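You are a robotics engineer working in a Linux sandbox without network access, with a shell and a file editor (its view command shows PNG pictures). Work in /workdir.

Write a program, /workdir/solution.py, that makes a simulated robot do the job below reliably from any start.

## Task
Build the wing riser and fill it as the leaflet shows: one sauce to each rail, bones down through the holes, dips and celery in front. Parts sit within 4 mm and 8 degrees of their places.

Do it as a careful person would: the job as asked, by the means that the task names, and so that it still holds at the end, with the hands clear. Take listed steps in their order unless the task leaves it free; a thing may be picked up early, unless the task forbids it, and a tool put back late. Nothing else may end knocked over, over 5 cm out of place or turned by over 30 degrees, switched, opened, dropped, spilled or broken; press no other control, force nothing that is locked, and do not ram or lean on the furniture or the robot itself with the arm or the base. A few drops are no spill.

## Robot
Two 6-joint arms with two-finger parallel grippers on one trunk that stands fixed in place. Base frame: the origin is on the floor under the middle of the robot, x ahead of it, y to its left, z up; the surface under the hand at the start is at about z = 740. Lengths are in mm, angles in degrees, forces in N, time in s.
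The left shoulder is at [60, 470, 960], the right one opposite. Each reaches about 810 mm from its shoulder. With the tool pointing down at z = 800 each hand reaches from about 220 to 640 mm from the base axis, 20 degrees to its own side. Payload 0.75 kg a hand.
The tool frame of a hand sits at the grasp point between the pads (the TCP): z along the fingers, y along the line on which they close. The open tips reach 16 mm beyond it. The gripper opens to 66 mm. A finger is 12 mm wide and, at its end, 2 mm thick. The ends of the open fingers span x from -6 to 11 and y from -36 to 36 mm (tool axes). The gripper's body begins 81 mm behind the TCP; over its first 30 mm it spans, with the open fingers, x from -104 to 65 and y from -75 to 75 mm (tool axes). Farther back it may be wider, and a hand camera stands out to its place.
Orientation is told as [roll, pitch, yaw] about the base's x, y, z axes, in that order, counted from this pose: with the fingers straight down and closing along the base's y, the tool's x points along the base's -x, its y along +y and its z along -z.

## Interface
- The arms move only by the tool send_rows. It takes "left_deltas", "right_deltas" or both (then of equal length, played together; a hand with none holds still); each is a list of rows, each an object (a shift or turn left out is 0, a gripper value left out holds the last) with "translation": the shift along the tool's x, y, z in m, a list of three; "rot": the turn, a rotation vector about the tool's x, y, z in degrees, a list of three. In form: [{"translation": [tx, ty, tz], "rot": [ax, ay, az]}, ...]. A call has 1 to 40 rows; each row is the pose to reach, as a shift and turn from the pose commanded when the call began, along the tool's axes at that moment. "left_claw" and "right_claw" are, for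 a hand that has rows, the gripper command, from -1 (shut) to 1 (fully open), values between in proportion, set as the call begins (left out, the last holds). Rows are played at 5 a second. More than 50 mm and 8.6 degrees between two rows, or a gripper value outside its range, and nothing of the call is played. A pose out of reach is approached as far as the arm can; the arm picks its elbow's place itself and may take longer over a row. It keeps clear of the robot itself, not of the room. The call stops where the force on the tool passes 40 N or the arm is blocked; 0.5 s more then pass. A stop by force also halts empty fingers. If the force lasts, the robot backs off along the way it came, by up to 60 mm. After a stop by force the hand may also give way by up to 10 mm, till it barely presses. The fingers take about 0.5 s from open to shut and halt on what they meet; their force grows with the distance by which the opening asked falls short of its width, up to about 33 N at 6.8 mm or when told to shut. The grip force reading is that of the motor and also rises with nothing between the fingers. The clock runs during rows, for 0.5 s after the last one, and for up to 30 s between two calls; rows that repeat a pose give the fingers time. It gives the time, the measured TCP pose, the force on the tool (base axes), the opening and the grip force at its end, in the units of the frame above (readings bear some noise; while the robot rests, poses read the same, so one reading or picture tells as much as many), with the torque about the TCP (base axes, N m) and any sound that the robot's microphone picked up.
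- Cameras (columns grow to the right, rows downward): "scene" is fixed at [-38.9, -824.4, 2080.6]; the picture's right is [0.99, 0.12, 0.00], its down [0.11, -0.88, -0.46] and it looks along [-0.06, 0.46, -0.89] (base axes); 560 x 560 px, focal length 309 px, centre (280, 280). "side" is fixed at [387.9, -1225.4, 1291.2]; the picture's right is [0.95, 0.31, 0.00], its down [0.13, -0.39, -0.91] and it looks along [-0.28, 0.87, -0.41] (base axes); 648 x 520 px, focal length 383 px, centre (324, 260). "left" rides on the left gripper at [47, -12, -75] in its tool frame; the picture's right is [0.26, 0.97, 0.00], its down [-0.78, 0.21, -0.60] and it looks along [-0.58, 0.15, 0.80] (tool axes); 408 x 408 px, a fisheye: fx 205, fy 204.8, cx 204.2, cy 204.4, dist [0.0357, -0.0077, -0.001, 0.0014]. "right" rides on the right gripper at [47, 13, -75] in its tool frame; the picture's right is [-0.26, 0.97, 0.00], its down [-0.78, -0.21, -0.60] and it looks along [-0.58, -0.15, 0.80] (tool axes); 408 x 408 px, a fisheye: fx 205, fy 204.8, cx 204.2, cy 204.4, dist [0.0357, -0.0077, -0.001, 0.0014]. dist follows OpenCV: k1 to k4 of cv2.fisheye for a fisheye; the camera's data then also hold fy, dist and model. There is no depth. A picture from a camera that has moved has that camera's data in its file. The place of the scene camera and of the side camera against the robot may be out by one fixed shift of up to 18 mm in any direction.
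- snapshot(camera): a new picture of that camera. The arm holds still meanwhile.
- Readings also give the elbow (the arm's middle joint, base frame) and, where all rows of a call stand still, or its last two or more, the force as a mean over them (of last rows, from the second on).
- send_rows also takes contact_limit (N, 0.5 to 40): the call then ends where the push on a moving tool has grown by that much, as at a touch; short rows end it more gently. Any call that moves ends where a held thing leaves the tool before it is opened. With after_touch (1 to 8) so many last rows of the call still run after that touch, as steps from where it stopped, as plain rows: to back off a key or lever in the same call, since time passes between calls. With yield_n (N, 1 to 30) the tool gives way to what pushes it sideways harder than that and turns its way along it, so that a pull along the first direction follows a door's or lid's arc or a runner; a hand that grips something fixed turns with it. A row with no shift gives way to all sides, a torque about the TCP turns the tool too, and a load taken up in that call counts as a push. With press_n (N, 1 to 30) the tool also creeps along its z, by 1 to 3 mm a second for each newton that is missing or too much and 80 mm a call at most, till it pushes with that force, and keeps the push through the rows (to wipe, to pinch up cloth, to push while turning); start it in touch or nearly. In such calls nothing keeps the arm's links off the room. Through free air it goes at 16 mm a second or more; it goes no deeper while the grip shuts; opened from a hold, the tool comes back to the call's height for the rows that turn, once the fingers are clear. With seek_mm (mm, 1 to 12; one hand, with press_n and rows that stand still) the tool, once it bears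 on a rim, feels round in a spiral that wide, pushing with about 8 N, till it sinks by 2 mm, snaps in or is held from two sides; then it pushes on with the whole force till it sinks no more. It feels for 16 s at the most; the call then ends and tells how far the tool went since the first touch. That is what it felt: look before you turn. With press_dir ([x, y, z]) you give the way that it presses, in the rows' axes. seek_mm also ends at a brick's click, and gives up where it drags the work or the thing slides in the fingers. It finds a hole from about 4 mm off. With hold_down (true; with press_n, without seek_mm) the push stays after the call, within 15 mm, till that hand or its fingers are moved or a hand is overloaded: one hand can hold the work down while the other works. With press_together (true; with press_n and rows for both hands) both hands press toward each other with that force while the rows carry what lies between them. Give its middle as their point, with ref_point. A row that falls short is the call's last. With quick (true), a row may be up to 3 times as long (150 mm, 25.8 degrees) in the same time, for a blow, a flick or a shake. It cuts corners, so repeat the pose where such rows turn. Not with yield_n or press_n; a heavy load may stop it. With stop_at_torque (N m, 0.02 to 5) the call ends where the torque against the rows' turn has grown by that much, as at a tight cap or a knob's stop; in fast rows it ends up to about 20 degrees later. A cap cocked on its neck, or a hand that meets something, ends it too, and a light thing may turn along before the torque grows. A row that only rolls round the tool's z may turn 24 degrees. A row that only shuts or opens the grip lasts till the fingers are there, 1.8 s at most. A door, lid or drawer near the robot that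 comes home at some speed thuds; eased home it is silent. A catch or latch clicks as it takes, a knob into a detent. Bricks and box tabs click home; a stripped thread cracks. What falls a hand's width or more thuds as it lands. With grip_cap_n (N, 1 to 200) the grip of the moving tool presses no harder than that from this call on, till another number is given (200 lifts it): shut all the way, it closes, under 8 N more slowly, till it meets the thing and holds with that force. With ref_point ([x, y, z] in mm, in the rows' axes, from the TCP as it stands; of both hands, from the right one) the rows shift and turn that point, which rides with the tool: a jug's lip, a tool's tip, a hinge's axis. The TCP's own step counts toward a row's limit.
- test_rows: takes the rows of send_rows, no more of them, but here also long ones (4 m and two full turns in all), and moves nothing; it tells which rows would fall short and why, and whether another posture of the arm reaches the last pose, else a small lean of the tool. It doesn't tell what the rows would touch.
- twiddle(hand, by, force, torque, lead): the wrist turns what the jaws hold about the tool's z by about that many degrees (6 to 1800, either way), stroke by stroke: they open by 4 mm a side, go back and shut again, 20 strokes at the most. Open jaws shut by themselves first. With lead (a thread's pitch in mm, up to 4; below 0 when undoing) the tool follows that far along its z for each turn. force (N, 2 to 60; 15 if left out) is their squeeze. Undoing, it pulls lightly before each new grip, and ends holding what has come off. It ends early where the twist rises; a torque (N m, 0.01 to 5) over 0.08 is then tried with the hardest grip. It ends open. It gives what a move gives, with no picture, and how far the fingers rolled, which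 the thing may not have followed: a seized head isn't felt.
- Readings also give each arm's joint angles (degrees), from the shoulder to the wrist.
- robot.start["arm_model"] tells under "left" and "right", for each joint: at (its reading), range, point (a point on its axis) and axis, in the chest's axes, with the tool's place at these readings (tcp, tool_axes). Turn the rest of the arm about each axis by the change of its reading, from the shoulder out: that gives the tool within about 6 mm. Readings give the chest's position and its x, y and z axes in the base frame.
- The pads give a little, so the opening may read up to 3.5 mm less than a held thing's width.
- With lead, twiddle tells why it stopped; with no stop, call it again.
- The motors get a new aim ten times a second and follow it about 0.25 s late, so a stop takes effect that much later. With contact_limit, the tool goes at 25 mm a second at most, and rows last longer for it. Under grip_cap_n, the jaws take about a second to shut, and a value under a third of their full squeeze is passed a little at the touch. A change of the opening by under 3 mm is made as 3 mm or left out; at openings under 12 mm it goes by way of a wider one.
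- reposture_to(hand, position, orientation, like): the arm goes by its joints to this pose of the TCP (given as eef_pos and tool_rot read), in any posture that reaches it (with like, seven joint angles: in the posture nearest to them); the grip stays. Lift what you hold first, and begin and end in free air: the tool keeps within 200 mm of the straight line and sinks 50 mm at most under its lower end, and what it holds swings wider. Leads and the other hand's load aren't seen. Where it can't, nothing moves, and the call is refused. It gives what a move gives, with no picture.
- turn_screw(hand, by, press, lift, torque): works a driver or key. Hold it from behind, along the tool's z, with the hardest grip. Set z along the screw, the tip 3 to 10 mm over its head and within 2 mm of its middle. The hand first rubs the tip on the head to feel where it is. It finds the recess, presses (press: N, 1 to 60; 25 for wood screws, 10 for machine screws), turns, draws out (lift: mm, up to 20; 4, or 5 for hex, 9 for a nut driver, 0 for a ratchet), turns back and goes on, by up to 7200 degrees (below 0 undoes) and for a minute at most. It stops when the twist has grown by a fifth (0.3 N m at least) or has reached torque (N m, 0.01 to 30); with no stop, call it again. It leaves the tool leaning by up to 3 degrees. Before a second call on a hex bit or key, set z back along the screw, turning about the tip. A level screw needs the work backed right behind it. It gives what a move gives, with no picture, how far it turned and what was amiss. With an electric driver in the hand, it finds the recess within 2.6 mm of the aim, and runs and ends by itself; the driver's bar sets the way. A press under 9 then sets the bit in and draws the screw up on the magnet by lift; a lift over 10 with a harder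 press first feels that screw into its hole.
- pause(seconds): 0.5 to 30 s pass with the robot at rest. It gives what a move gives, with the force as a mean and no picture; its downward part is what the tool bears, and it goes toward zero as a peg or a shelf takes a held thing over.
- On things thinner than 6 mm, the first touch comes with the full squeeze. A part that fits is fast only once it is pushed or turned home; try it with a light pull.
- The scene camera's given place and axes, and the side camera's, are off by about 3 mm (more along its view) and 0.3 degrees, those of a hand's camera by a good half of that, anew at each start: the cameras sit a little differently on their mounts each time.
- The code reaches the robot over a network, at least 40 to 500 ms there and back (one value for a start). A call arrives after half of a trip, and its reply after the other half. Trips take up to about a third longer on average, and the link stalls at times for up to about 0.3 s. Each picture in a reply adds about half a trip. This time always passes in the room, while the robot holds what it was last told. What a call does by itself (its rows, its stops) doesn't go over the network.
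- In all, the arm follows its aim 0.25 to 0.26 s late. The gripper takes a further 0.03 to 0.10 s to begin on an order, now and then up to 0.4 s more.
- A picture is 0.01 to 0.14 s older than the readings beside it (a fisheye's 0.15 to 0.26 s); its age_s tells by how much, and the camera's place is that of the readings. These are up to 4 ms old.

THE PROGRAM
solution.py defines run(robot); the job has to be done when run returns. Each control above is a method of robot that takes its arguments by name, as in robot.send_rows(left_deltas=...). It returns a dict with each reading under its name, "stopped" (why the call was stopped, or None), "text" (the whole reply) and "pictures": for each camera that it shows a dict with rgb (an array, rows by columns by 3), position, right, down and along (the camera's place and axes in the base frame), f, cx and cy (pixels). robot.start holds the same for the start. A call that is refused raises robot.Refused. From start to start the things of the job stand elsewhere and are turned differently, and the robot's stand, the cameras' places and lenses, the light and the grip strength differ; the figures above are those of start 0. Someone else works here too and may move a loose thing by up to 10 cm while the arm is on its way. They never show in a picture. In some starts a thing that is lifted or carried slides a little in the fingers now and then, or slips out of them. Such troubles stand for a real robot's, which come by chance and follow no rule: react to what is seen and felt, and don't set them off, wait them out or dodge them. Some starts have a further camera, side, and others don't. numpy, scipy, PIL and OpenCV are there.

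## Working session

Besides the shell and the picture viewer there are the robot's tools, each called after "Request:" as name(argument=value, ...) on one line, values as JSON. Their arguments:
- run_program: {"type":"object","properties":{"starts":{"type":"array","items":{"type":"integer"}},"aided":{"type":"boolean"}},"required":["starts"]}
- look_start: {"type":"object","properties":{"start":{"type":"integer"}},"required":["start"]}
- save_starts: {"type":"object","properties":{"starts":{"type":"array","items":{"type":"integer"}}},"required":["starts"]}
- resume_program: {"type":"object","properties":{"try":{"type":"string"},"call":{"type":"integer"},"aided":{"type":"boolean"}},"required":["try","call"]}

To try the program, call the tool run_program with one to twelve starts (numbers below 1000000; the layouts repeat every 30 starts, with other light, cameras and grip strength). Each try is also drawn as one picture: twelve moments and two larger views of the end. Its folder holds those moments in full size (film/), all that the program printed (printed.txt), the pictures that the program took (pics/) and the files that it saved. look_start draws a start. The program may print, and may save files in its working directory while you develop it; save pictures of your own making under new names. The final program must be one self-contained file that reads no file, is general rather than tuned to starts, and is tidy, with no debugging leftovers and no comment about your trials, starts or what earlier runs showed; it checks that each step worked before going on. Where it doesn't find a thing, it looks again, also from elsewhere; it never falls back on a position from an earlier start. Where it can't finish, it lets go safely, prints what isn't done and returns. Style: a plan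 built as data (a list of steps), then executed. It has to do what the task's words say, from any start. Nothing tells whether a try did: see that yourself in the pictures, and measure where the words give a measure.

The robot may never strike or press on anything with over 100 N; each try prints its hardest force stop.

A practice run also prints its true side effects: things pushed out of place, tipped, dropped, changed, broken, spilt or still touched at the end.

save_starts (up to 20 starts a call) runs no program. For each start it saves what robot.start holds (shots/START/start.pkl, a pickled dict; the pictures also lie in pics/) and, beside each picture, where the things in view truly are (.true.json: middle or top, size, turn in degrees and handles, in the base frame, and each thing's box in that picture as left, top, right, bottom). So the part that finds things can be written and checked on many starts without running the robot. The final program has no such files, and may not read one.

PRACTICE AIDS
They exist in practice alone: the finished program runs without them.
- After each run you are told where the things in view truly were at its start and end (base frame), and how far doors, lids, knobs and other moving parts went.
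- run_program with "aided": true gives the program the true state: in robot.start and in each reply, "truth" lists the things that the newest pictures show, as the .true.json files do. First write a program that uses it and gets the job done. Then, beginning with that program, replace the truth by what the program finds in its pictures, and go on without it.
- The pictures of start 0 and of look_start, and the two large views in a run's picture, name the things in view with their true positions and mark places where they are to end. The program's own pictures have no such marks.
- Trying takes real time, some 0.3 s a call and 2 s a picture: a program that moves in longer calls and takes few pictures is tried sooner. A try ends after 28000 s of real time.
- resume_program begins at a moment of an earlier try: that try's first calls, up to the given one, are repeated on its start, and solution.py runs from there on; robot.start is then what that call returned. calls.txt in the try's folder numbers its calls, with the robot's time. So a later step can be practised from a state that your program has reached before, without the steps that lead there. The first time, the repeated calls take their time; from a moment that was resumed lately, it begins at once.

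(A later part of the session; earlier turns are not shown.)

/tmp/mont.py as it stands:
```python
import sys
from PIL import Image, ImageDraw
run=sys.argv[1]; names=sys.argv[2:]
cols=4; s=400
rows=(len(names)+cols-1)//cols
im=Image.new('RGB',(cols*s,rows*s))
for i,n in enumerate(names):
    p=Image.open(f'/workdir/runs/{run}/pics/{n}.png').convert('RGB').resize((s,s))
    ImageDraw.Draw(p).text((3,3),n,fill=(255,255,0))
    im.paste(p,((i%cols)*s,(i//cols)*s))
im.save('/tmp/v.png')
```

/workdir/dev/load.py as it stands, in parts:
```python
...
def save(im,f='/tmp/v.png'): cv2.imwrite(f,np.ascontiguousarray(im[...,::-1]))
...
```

View /tmp/v.png

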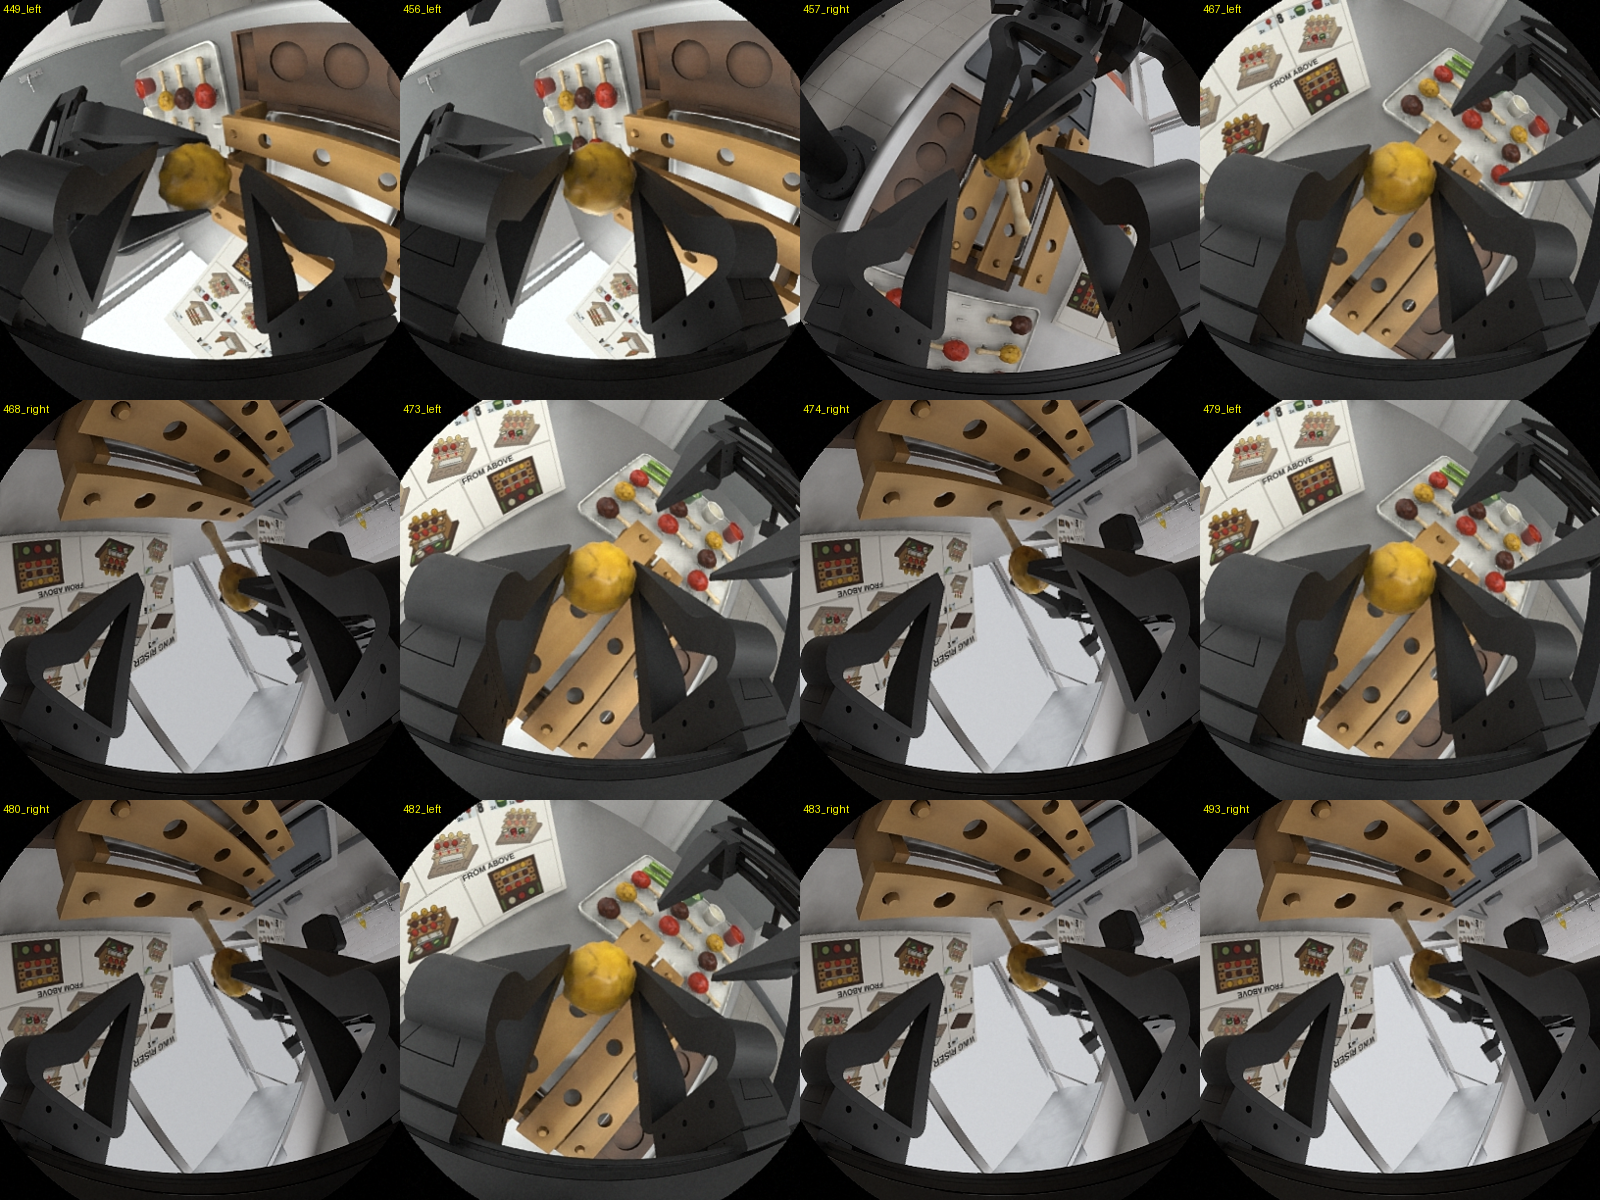

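```bash
cd /workdir; cat > /tmp/mont2.py <<'E'
import sys
from PIL import Image, ImageDraw
run=sys.argv[1]; box=eval(sys.argv[2]); names=sys.argv[3:]
cols=4; s=360
rows=(len(names)+cols-1)//cols
im=Image.new('RGB',(cols*s,rows*s))
for i,n in enumerate(names):
    p=Image.open(f'/workdir/runs/{run}/pics/{n}.png').convert('RGB').crop(box).resize((s,s),Image.BICUBIC)
    ImageDraw.Draw(p).text((3,3),n,fill=(255,255,0))
    im.paste(p,((i%cols)*s,(i//cols)*s))
im.save('/tmp/v.png')
E
python3 /tmp/mont2.py 045_start355 "(160,80,280,200)" 474_right 477_right 480_right 483_right 487_right 490_right 493_right 497_right 501_right 504_right 507_right 517_right; cp /tmp/v.png /tmp/v1.png; python3 /tmp/mont.py 045_start355 527_left 528_right 547_right 603_left 604_right 625_right 683_right 692_left 693_right 699_left 703_right 713_right
```

```text
(no output)
```

View /tmp/v1.png

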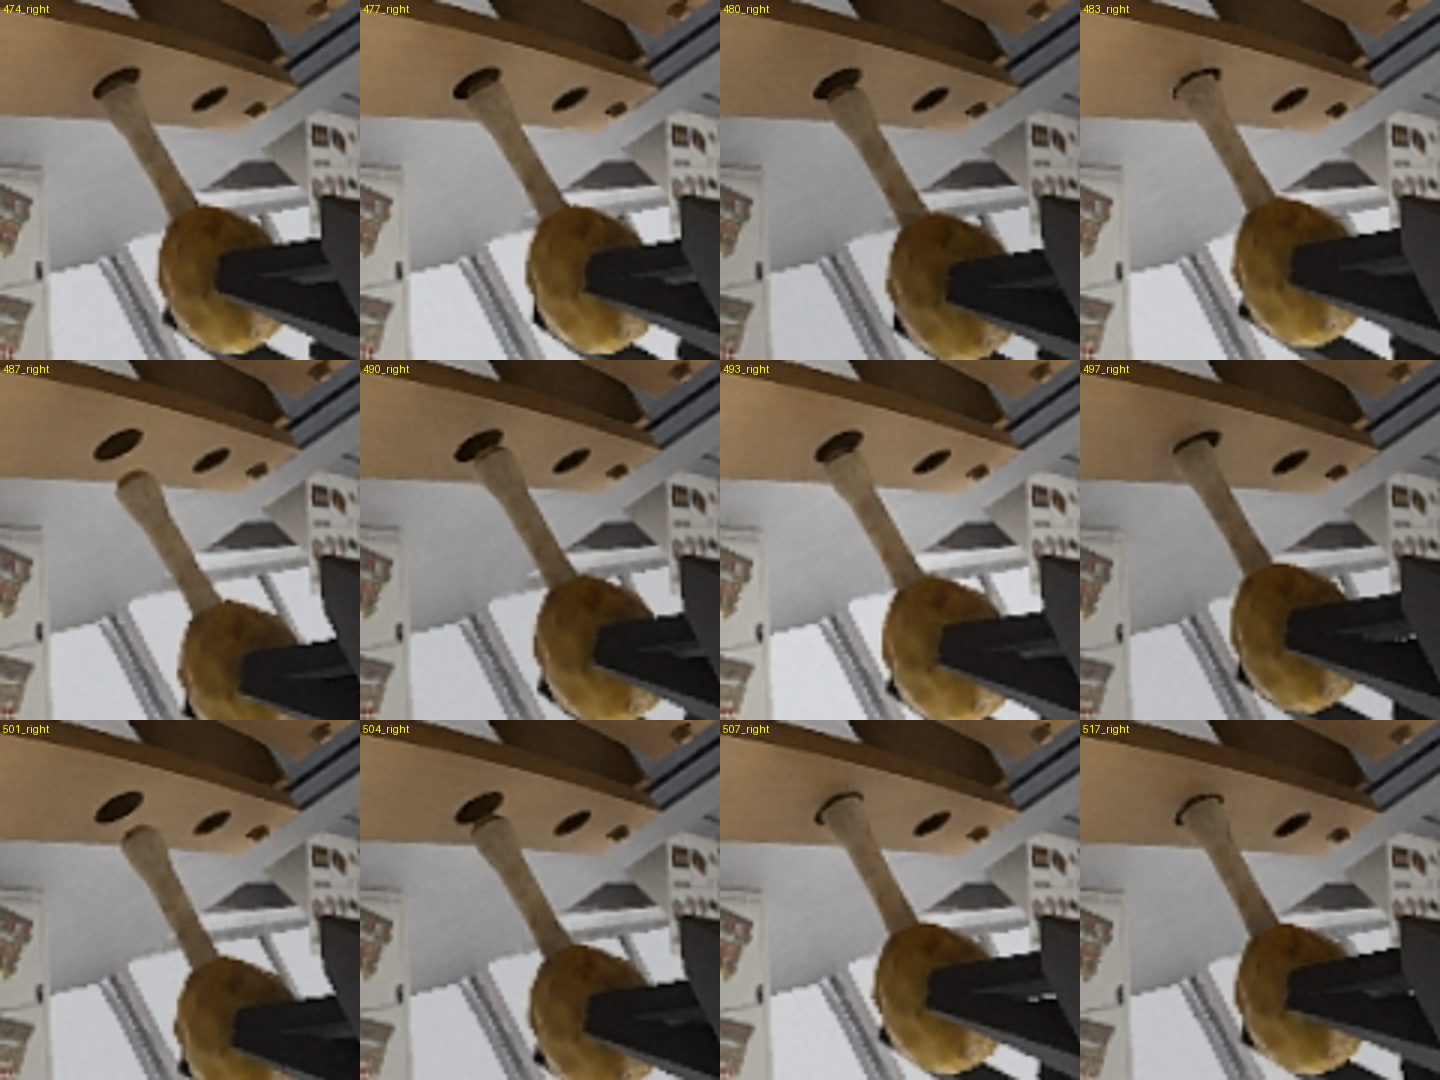

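View /tmp/v.png

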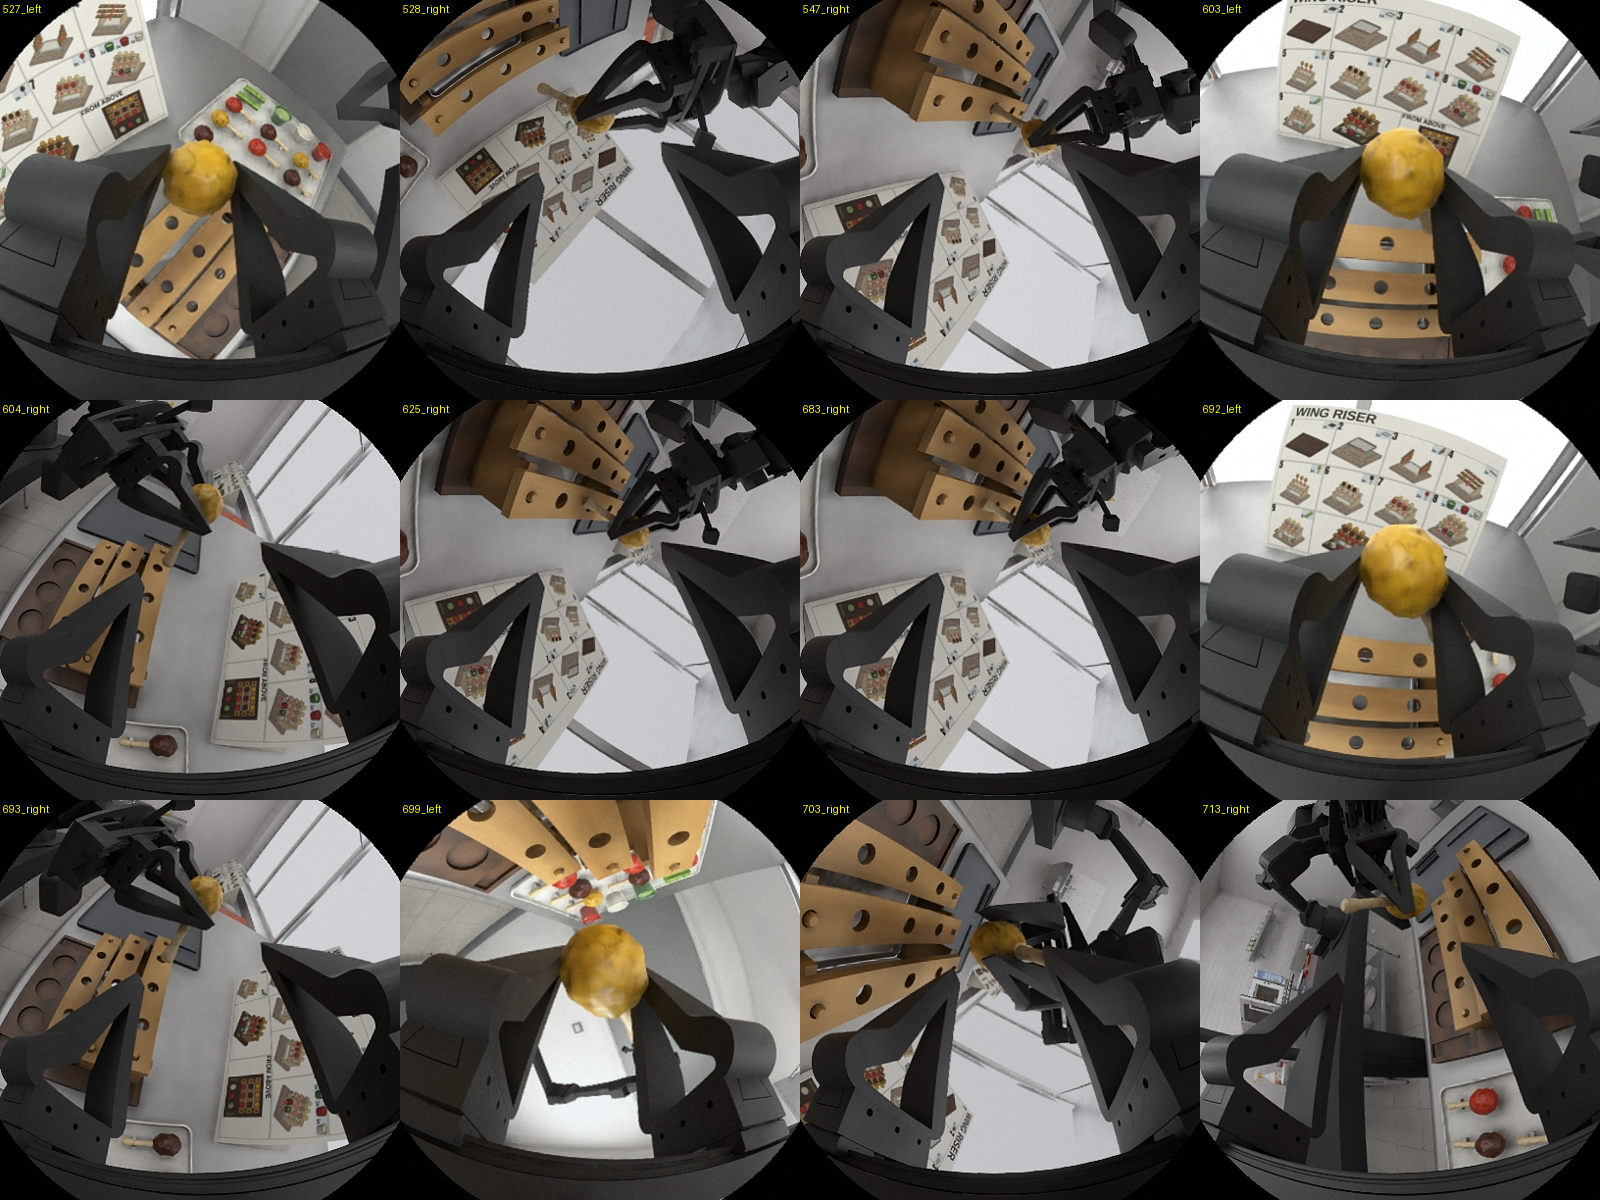

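```bash
cd /workdir; cat dev/dbg.py dev/only.py dev/mk.sh; cat src/h_cell.py
```

```text
import pickle,time,sys
np.set_printoptions(precision=1,suppress=True,linewidth=170)
class Proxy:
    def __init__(s,r): s.r=r; s.calls=0; s.truth={}; s.Refused=r.Refused; s.start=r.start; s.pics=0
    def __getattr__(s,n):
        f=getattr(s.r,n)
        def g(**k):
            s.calls+=1; out=f(**k)
            if 'truth' in out: s.truth=out['truth']
            if n=='snapshot': s.pics+=1
            if out.get('stopped'): log('  STOP',s.calls,out['stopped'])
            odd=[l for l in out.get('text','').split('\n') if l and 'joints allow' not in l and 'stops so far' not in l and not l.startswith(('time','left_','right_','chest','every row','picture','camera')) and n!='snapshot']
            if odd and not out.get('stopped'): log('  TEXT',s.calls,n,' | '.join(odd)[:200])
            return out
        return g
DUMP=[]
_observe=World.observe
def observe(self,hand,picture,thing,*a,**k):
    before=inverse(self.camera(hand))@self.where(thing)
    m,ok=_observe(self,hand,picture,thing,*a,**k)
    d=DUMP[picture.idx]; d['res'].append((0,str(thing),ok,m.seen,m.edges,m.inside,m.misfit,m.twist,before))
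    record(self,hand,d)
    return m,ok
_picture=Rig.picture
def picture(self,hand):
    p=_picture(self,hand); W=self.world
    DUMP.append(dict(hand=hand,jpg=cv2.imencode('.png',p.rgb)[1],width=W.widths[hand],mount=W.mount(hand),res=[],call=ROBOT.calls,grey=self.greys[hand],lens=(p.focal,p.centre,p.dist),joints=dict(W.joints),truth=ROBOT.truth))
    p.idx=len(DUMP)-1; record(W,hand,DUMP[-1]); return p
Rig.picture=picture
def record(self,hand,d):
    d['things']=[(t.kind,t.colour,inverse(self.camera(hand))@self.where(t)) for t in self.things]; d['camera']=self.camera(hand)
    d['other']=(self.widths[OTHER[hand]],inverse(self.camera(hand))@self.tool(OTHER[hand]))
World.observe=observe
GREYS={}
def dump():
    for d in DUMP: d['id']=None
    pickle.dump(DUMP,open('dump.pkl','wb')); pickle.dump(STATES,open('states.pkl','wb'))
COL={'lemon':'yellow','barbecue':'brown','buffalo':'red'}
def tlist(t): return t['things'] if isinstance(t,dict) else t
def vs_truth(W,thing):
    T=[t for t in tlist(ROBOT.truth) if {'lollipop':'lolli'}.get(thing.kind,thing.kind) in t['name']]
    if not T: return ''
    P=W.where(thing); c=apply(P,{'side':(0,0,58.5),'rail':(0,0,5),'pan':(0,0,8),'lollipop':(0,0,-22.8),'board':(0,0,-8)}.get(thing.kind,(0,0,0)))
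    t=min(T,key=lambda t:np.linalg.norm(t['centre']-c))
    return 'est-true %s tilt %.1f/%s yaw %.1f/%s'%(c-t['centre'],angle(P[:3,2],Z),t['tilt'],bearing(P[:3,0])-90,t['yaw'])
LOGF=None
def log(*a):
    global LOGF
    LOGF=LOGF or open('log.txt','w',buffering=1); print(*a,file=LOGF)
STATES=[]
def snap(job,tag):
    W=job.world; ix=lambda n:(W.things.index(n) if n in W.things else None) if isinstance(n,Thing) else n
    STATES.append(dict(tag=tag,call=ROBOT.calls,mounts=W.mounts,joints=dict(W.joints),errors={h:e.copy() for h,e in W.errors.items()},cov=W.covariance.astype(np.float64).copy(),widths=dict(W.widths),back=job.back,front=job.front,states=[t.states for t in W.things],extra=[(t.views,t.grip and tuple(t.grip),t.origin) for t in W.things],greys=job.greys,missing=[(t.kind,t.colour,t.states,t.hunches,t.origin) for t in job.missing],fixtures=[at for _,at in job.fixtures],misses=[t.misses for t in W.things],found=[t.found for t in W.things],
      things=[(t.kind,t.colour,ix(t.parent),t.local.copy(),tuple(t.step) if t.step else None) for t in W.things],todo=[tuple(s) for s in getattr(job,'todo',[])],command=dict(job.command),way=dict(job.way),bias={h:b.copy() for h,b in job.bias.items()}))
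def at(job): return 'c%d p%d t%.0f'%(ROBOT.calls,len(DUMP),job.reply['time'])
def wrap_method(cls,name,before=None,after=None):
    f=getattr(cls,name)
    def g(self,*a,**k):
        if before: before(self,*a,**k)
        r=f(self,*a,**k)
        if after: after(self,r,*a,**k)
        return r
    setattr(cls,name,g)
LAST={}
def lean(W,thing,grip): return angle((W.where(thing)@grip.pose)[:3,2],-Z)
wrap_method(Job,'best_way',after=lambda s,r,*a,**k:LAST.update(cost=r.cost))
wrap_method(Job,'carry_out',lambda s,step:(snap(s,'step'),log('#%d %s cpu%.0f STEP %d %s %s'%(len(STATES)-1,at(s),time.process_time(),20-len(s.todo),step.kind,step.colour))))
wrap_method(Job,'pick_up',lambda s,h,t,g:log('  %s pick %s cost %.1f lean %.0f at %s w%.1f'%(at(s),h[0],LAST['cost'],lean(s.world,t,g),g.pose[:3,3],g.width)))
wrap_method(Job,'hand_over',lambda s,h,t,g,m:(snap(s,'over'),log('  #%d %s over cost %.1f at %s'%(len(STATES)-1,at(s),LAST['cost'],g.pose[:3,3]))))
wrap_method(Job,'take',after=lambda s,r,h,t,g:log('    %s took w%.1f f%.1f local %s'%(at(s),s.world.widths[h],s.reply[h+'_finger_force'],twist_of(t.local@g.pose))))
def put(s,h,t,p,turn):
    snap(s,'put'); LAST.update(seat=lambda:p.seat()@turn,hand=h,thing=t); log('  #%d %s put %s cost %.1f tilt %.0f'%(len(STATES)-1,at(s),h[0],LAST['cost'],angle(turn[:3,2],Z)))
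def state(s,tag):
    W=s.world; t=LAST['thing']; h=LAST['hand']; seat=LAST['seat'](); d=twist_of(inverse(seat)@W.where(t))
    log('    %s %s off %s rot %s w%.1f F%s'%(at(s),tag,W.where(t)[:3,3]-seat[:3,3],d[:3],W.widths[h],np.round(s.reply[h+'_ft_force'])))
wrap_method(Job,'put_down',put,lambda s,*a:(state(s,'free'),LAST.pop('thing')))
wrap_method(Job,'release',after=lambda s,r,e:goes_through_hole(e) and (state(s,'released'),log('      true',true_tilt(s,e.thing))))
wrap_method(Job,'straighten_meat',lambda s,e,g:log('    %s STRAIGHTEN'%at(s)),lambda s,r,e,g:log('    straightened',r,true_tilt(s,e.thing)))
wrap_method(Job,'seat_meat',lambda s,e,**k:log('    seat meat, true',true_tilt(s,e.thing)))
def true_tilt(s,thing):
    c=s.world.where(thing)[:3,3]-22.8*Z
    T=[t for t in tlist(ROBOT.truth) if 'lolli' in t['name']] if ROBOT.truth else []
    return T and min(T,key=lambda t:np.linalg.norm(t['centre']-c))['tilt']
wrap_method(Job,'run_in',after=lambda s,*a:LAST.update(tag='over'))
wrap_method(Job,'feel_down',after=lambda s,*a:LAST.update(tag='FELT'))
wrap_method(Job,'follow',after=lambda s,r,h,g,pace=0,free=1:pace==4 and LAST.update(tag='FELT'))
wrap_method(Job,'creep',after=lambda s,*a:LAST.update(tag='DOWN'))
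wrap_method(Job,'check_hold',after=lambda s,r,h,*b,watcher=None,**k:(r.count(s.world.held(h))<1+bool(watcher) and log('    %s hold seen %d of %d'%(at(s),r.count(s.world.held(h)),1+bool(watcher))),LAST.get('tag') and 'thing' in LAST and state(s,LAST.pop('tag')+' w'*bool(watcher))))
wrap_method(Job,'pinch',after=lambda s,r,h,t,g:(log('  %s pinched at %s off %s w%.1f F%s'%(at(s),t[:3,3],(s.world.tool(h)-t)[:3,3],s.world.widths[h],s.reply[h+'_ft_force'])),s.picture(h)))
wrap_method(Job,'find_trays',after=lambda s,r:log('  trays',{k:twist_of(p).round(1)[2:5].tolist() for k,p in s.trays.items()}))
wrap_method(Job,'recover',lambda s,t:(snap(s,'trouble'),log('  #%d %s TROUBLE %s'%(len(STATES)-1,at(s),t)),TROUBLES.append('%d:%s'%(20-len(s.todo),str(t)[:70]))))
wrap_method(Job,'search',lambda s,v,a:(snap(s,'search'),LAST.update(cpu=time.process_time(),n=len(s.world.things))),after=lambda s,r,v,a:log('  #%d %s searched %.0fs %s missing %s'%(len(STATES)-1,at(s),time.process_time()-LAST['cpu'],[(str(t),twist_of(t.local).round().tolist()) for t in s.world.things[LAST['n']:]] if a and len(s.world.things)-LAST['n']<3 else '',[str(t) for t in s.missing] if len(s.missing)<6 else len(s.missing))))
wrap_method(Job,'inspect',after=lambda s,r:log('  %s inspected'%at(s),[str(t) for t in r],'; '.join('%s v%d %.1f %.1f %.0f'%(t.kind[:3],t.views,*miss(t,s.world.where(t),s.seat(t.step))) for t in s.world.things if t.step)))
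wrap_method(Job,'let_go',lambda s,h,g:log('    %s let go at w%.1f %s F%s'%(at(s),s.world.widths[h],s.world.tool(h)[:3,3],s.reply[h+'_ft_force'])))
wrap_method(Job,'catch_up',after=lambda s,r,h,p,t:r and log('    %s caught up %s'%(at(s),t)))
_compare=World.compare
def compare(self,hand,picture,thing,extra=0.0):
    r=_compare(self,hand,picture,thing,extra)
    if sys._getframe(1).f_code.co_name=='inspect': DUMP[picture.idx].setdefault('votes',[]).append((str(thing),*r[0][2:]))
    return r
World.compare=compare
wrap_method(Job,'__init__',after=lambda s,*a:LAST.update(job=s))
TROUBLES=[]
_run=run
def run(robot):
    global ROBOT
    import traceback
    ROBOT=Proxy(robot)
    try: _run(ROBOT)
    except Exception as e: log(traceback.format_exc()); print('CRASH',repr(e))
    job=LAST['job']; print(at(job),'cpu%.0f'%time.process_time(),TROUBLES[:8]); snap(job,'end'); dump()

_build_plan=build_plan
def build_plan(*a): return [s for s in _build_plan(*a) if s.kind in ('cup','celery')]
#!/bin/bash
# mk.sh [experiment.py ...] : solution.py = src + experiment
cd /workdir; cat src/[a-z]_*.py > solution.py; for f in "$@"; do cat dev/$f >> solution.py; done; python3 -m py_compile solution.py && rm -rf __pycache__
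# ---------------------------------------------------------------- moving and looking

SHOVED = (1, 1, 4, 6, 6, 1)
END_FOR_END = pose(turn=Z * 180)


def merit(fit, handicap=0.0):
    return fit.seen * (fit.edges - 0.3 - handicap) * fit.inside / (1 + (fit.misfit > MISFIT))


def denies(fit):
    return fit.seen > 25 and fit.edges < 0.4 and fit.inside < 0.5


class Cell(Rig):
    """Moves the hands clear of everything, and looks at things."""

    def __init__(self, robot):
        super().__init__(robot)
        self.front, self.back, self.floor, self.fixtures = 350.0, 660.0, TABLE, []

    def scene(self, hand):
        bodies = self.world.bodies(hand, [self.world.held(hand)]) + self.fixtures + [(PLATFORM_SHAPE, pose())]
        return Scene(bodies, self.back, self.floor, self.front)

    def scene_about(self, thing):
        """All but the hands and this part.

        While the part lies as it was found, the trays keep their place against it, and where it seems sunk in its
        support, that gives way.  For a part that no grip has suited, only its support counts, not the trays' rims.
        """
        where = self.world.where(thing)
        drift = np.zeros(3) if thing.found is None else (where - thing.found)[:3, 3]
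        trays = [(shape, shifted(at, drift * (np.linalg.norm(drift) < 9))) for shape, at in self.fixtures]
        lowest = apply(where, thing.shape.cloud)[:, 2].min()
        under = [at[2, 3] + TRAY - TABLE for shape, at in trays
                 if shape.radius > 100 and np.all(np.abs(apply(inverse(at), where[:3, 3])[:2]) < shape.high[:2])]
        sunk = max(max(under, default=TABLE) - lowest, 0)
        bodies = [(other.shape, self.world.where(other)) for other in self.world.things if other is not thing]
        bodies += [(BERTH_SHAPE, self.world.where(other))
                   for other in self.world.things if other.kind == "lollipop" and other.step]
        if thing.hemmed_in:
            return Scene(bodies, self.back, max(under, default=TABLE) - sunk - 1, self.front)
        return Scene(bodies + [(shape, shifted(at, -Z * sunk)) for shape, at in trays], self.back, TABLE - sunk, self.front)

    def readings_for(self, hand, tool):
        q = self.world.readings_for(hand, tool)
        if np.isnan(q).any():
            raise Trouble(f"the {hand} hand can't reach {np.round(tool[:3, 3])}")
        return q

    def try_travel(self, hand, goal, tries=12):
        """Go to a tool pose or to joint readings, if there is a clear route that the robot can take."""
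        goal = self.readings_for(hand, goal) if goal.ndim == 2 else goal
        for route in itertools.islice(clear_routes(self.world, hand, goal, self.scene(hand)), tries):
            if self.can_follow(hand, route):
                self.follow(hand, route, pace=28 if self.world.held(hand) else 42)
                return True
        return False

    def travel(self, hand, goal):
        """Go there; an empty hand that is in the way makes room."""
        other = OTHER[hand]
        if not (self.try_travel(hand, goal)
                or not self.world.held(other) and self.try_travel(other, REST) and self.try_travel(hand, goal)):
            raise Trouble(f"no clear way for the {hand} hand")

    def rest(self, hand):
        if np.abs(self.world.joints[hand] - REST).max() > 6:
            self.travel(hand, REST)

    def come_clear(self, hand):
        """Leave whatever the hand is near: upward with its load, or else backward with wider fingers."""
        world, tool, load = self.world, self.world.tool(hand), self.world.held(hand)
        points = apply(world.where(load), load.shape.cloud) if load else apply(tool, hand_points(world.widths[hand]))
        if self.scene(hand).clearance(points, 15) < 15:
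            if not load:
                self.set_fingers(hand, min(world.widths[hand] + 10, OPEN))
            self.withdraw(hand, shifted(tool, Z * (KINDS[load.kind].entry + 10)) if load else backed(tool))

    def withdraw(self, hand, tool):
        """Go straight to a pose away from the work; where the arm can't, go as far straight up, or raise it by its shoulder."""
        world, now = self.world, self.world.tool(hand)
        distance = np.linalg.norm((tool - now)[:3, 3])
        for goal in (tool, shifted(now, Z * distance)):
            q = world.readings_for(hand, goal)
            if np.isfinite(q).all() and self.can_follow(hand, [q - self.lag(hand, q, np.sign(q - world.joints[hand]))]):
                return self.glide(hand, goal, free=False)
        self.follow(hand, [world.joints[hand] - [0, distance / 10, 0, 0, 0, 0]], pace=12, free=False)

    def glide(self, hand, *tools, pace=16.0, free=True):
        """Go in straight lines through these tool poses."""
        line = [self.world.tool(hand)]
        for tool in tools:
            start, count = line[-1], int(np.linalg.norm(tool[:3, 3] - line[-1][:3, 3]) / 16) + 1
            line += [blend(start, tool, (k + 1) / count) for k in range(count)]
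        self.follow(hand, [self.readings_for(hand, tool) for tool in line[1:]], pace, free)

    def settle(self, hand, tool, within, tries=4, up_and_down=2.0):
        """Correct the hand till it is near enough to the pose."""
        for _ in range(tries):
            now = self.world.tool(hand)
            off = now[:3, 3] - tool[:3, 3]
            if (np.hypot(*off[:2]) < within and abs(off[2]) < up_and_down
                    and np.abs(twist_of(inverse(tool) @ now)[:3]).max() < 0.4 + within / 2):
                return
            self.glide(hand, tool, pace=24)

    def look(self, hand, *wanted, picture=None):
        """Match what is near the camera to a picture; gives those of the wanted things that fit."""
        world, picture = self.world, picture or self.picture(hand)
        back = inverse(world.camera(hand))
        ranges = {thing: apply(back @ world.where(thing), thing.shape.middle) for thing in world.things}
        near = [thing for thing, at in ranges.items()
                if thing not in wanted and at[2] > 0 and not (thing.step and thing.kind == "pan")
                and np.linalg.norm(at) < 200 + 1.5 * thing.shape.radius]
        near.sort(key=lambda thing: np.linalg.norm(ranges[thing]) / thing.shape.radius)
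        seen = []
        for thing in near[:1] + list(wanted) + near[1:6]:
            if thing.kind == "side" and thing.parent is None:
                self.check_ends(hand, picture, thing)
            fit, good = world.observe(hand, picture, thing)
            if good or (thing in wanted or fit.misfit > MISFIT) and self.catch_up(hand, picture, thing):
                seen.append(thing)
        return [thing for thing in wanted if thing in seen]

    def check_ends(self, hand, picture, side):
        """From afar a side looks much alike either way round; turn its pose if this picture clearly suits that better."""
        world = self.world
        same = world.compare(hand, picture, side, shaken_by(side, 3))[0]
        with world.trial():
            side.local = where = side.local @ END_FOR_END
            other = world.compare(hand, picture, side, shaken_by(side, 3))[0]
        if other.edges > 0.8 and merit(other) > 1.3 * merit(same) + 10:
            world.put(side, None, where @ small_pose(other.twist), shaken_by(side, 2))
            raise Trouble("a side stands the other way round")

    def witness(self, pictures, thing, *beside):
        """Look with several cameras; the thing counts as seen only if none shows something else in its place."""
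        seen = [other for eye, picture in pictures.items() for other in self.look(eye, *beside, thing, picture=picture)]
        if seen.count(thing) < len(pictures) and any(denies(self.world.compare(*view, thing)[0]) for view in pictures.items()):
            return [other for other in seen if other is not thing]
        return seen

    def catch_up(self, hand, picture, thing):
        """Follow a thing that has been shoved a little, by itself or with the board; tells whether that fits the picture."""
        world = self.world
        if thing.parent in SIDE:
            return False
        if thing.step:
            world.loosen(thing, shaken_by(thing, 0.6))
            if world.observe(hand, picture, thing)[1]:
                return True
        fit = world.compare(hand, picture, thing, level_spread(world.where(thing), SHOVED))[0]
        if fit.seen < (70 if thing.kind == "board" else 25) or fit.edges < 0.7 or fit.inside < 0.7 or fit.misfit > MISFIT:
            return False
        moved = thing.parent if thing.step and thing.kind in ("side", "rail") and fit.seen > 70 else thing
        world.loosen(moved, level_spread(world.where(moved), SHOVED))
        return world.observe(hand, picture, thing)[1]

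    def viewpoints(self, hand, points, distance, liking):
        """Tool poses from which the hand's camera sees the points, the best first; `liking` rates lines of sight."""
        world, target, to_tool = self.world, np.mean(points, 0), inverse(self.world.mount(hand))
        aim = inverse(frame(apply(to_tool, [12, 0, 120]), Y)) @ to_tool
        ways = np.array([-(heading(azimuth) * np.sin(slope * RAD) + Z * np.cos(slope * RAD))
                         for azimuth in range(0, 360, 20) for slope in (12, 28, 42, 55, 66)])
        eyes = np.array([frame(way, np.cross(Z, way), target - far * distance * way) for way in ways for far in (1, 1.3)])
        bodies = world.bodies(hand)
        shaded = np.array([hidden(points, eye[:3, 3], bodies).mean() for eye in eyes])
        poses = eyes[:, None] @ np.array([pose(turn=Z * roll) @ aim for roll in range(0, 360, 30)])
        costs = strain(world, hand, poses) + np.nan_to_num(np.abs(solve(hand, poses) - world.joints[hand]).max(-1)) / 150
        costs += (4 * shaded - liking(eyes[:, :3, 2]) + np.arange(len(eyes)) % 2 * 0.7)[:, None]
        scene, outline = self.scene(hand), hand_points(world.widths[hand])
        for eye, roll in zip(*np.unravel_index(np.argsort(costs.ravel())[:400], costs.shape)):
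            if np.isfinite(costs[eye, roll]) and scene.clearance(apply(poses[eye, roll], outline), 40) >= 40:
                costs[eye] = np.inf
                yield poses[eye, roll]

    def go_and_see(self, hand, points, distance, liking):
        """Bring the hand's camera to where it sees the points; tells whether there is such a place."""
        if self.world.widths[hand] < OPEN - 8:
            self.set_fingers(hand, OPEN)
        tools = itertools.islice(self.viewpoints(hand, np.atleast_2d(points), distance, liking), 12)
        return any(self.try_travel(hand, tool, tries=2) for tool in tools)
```

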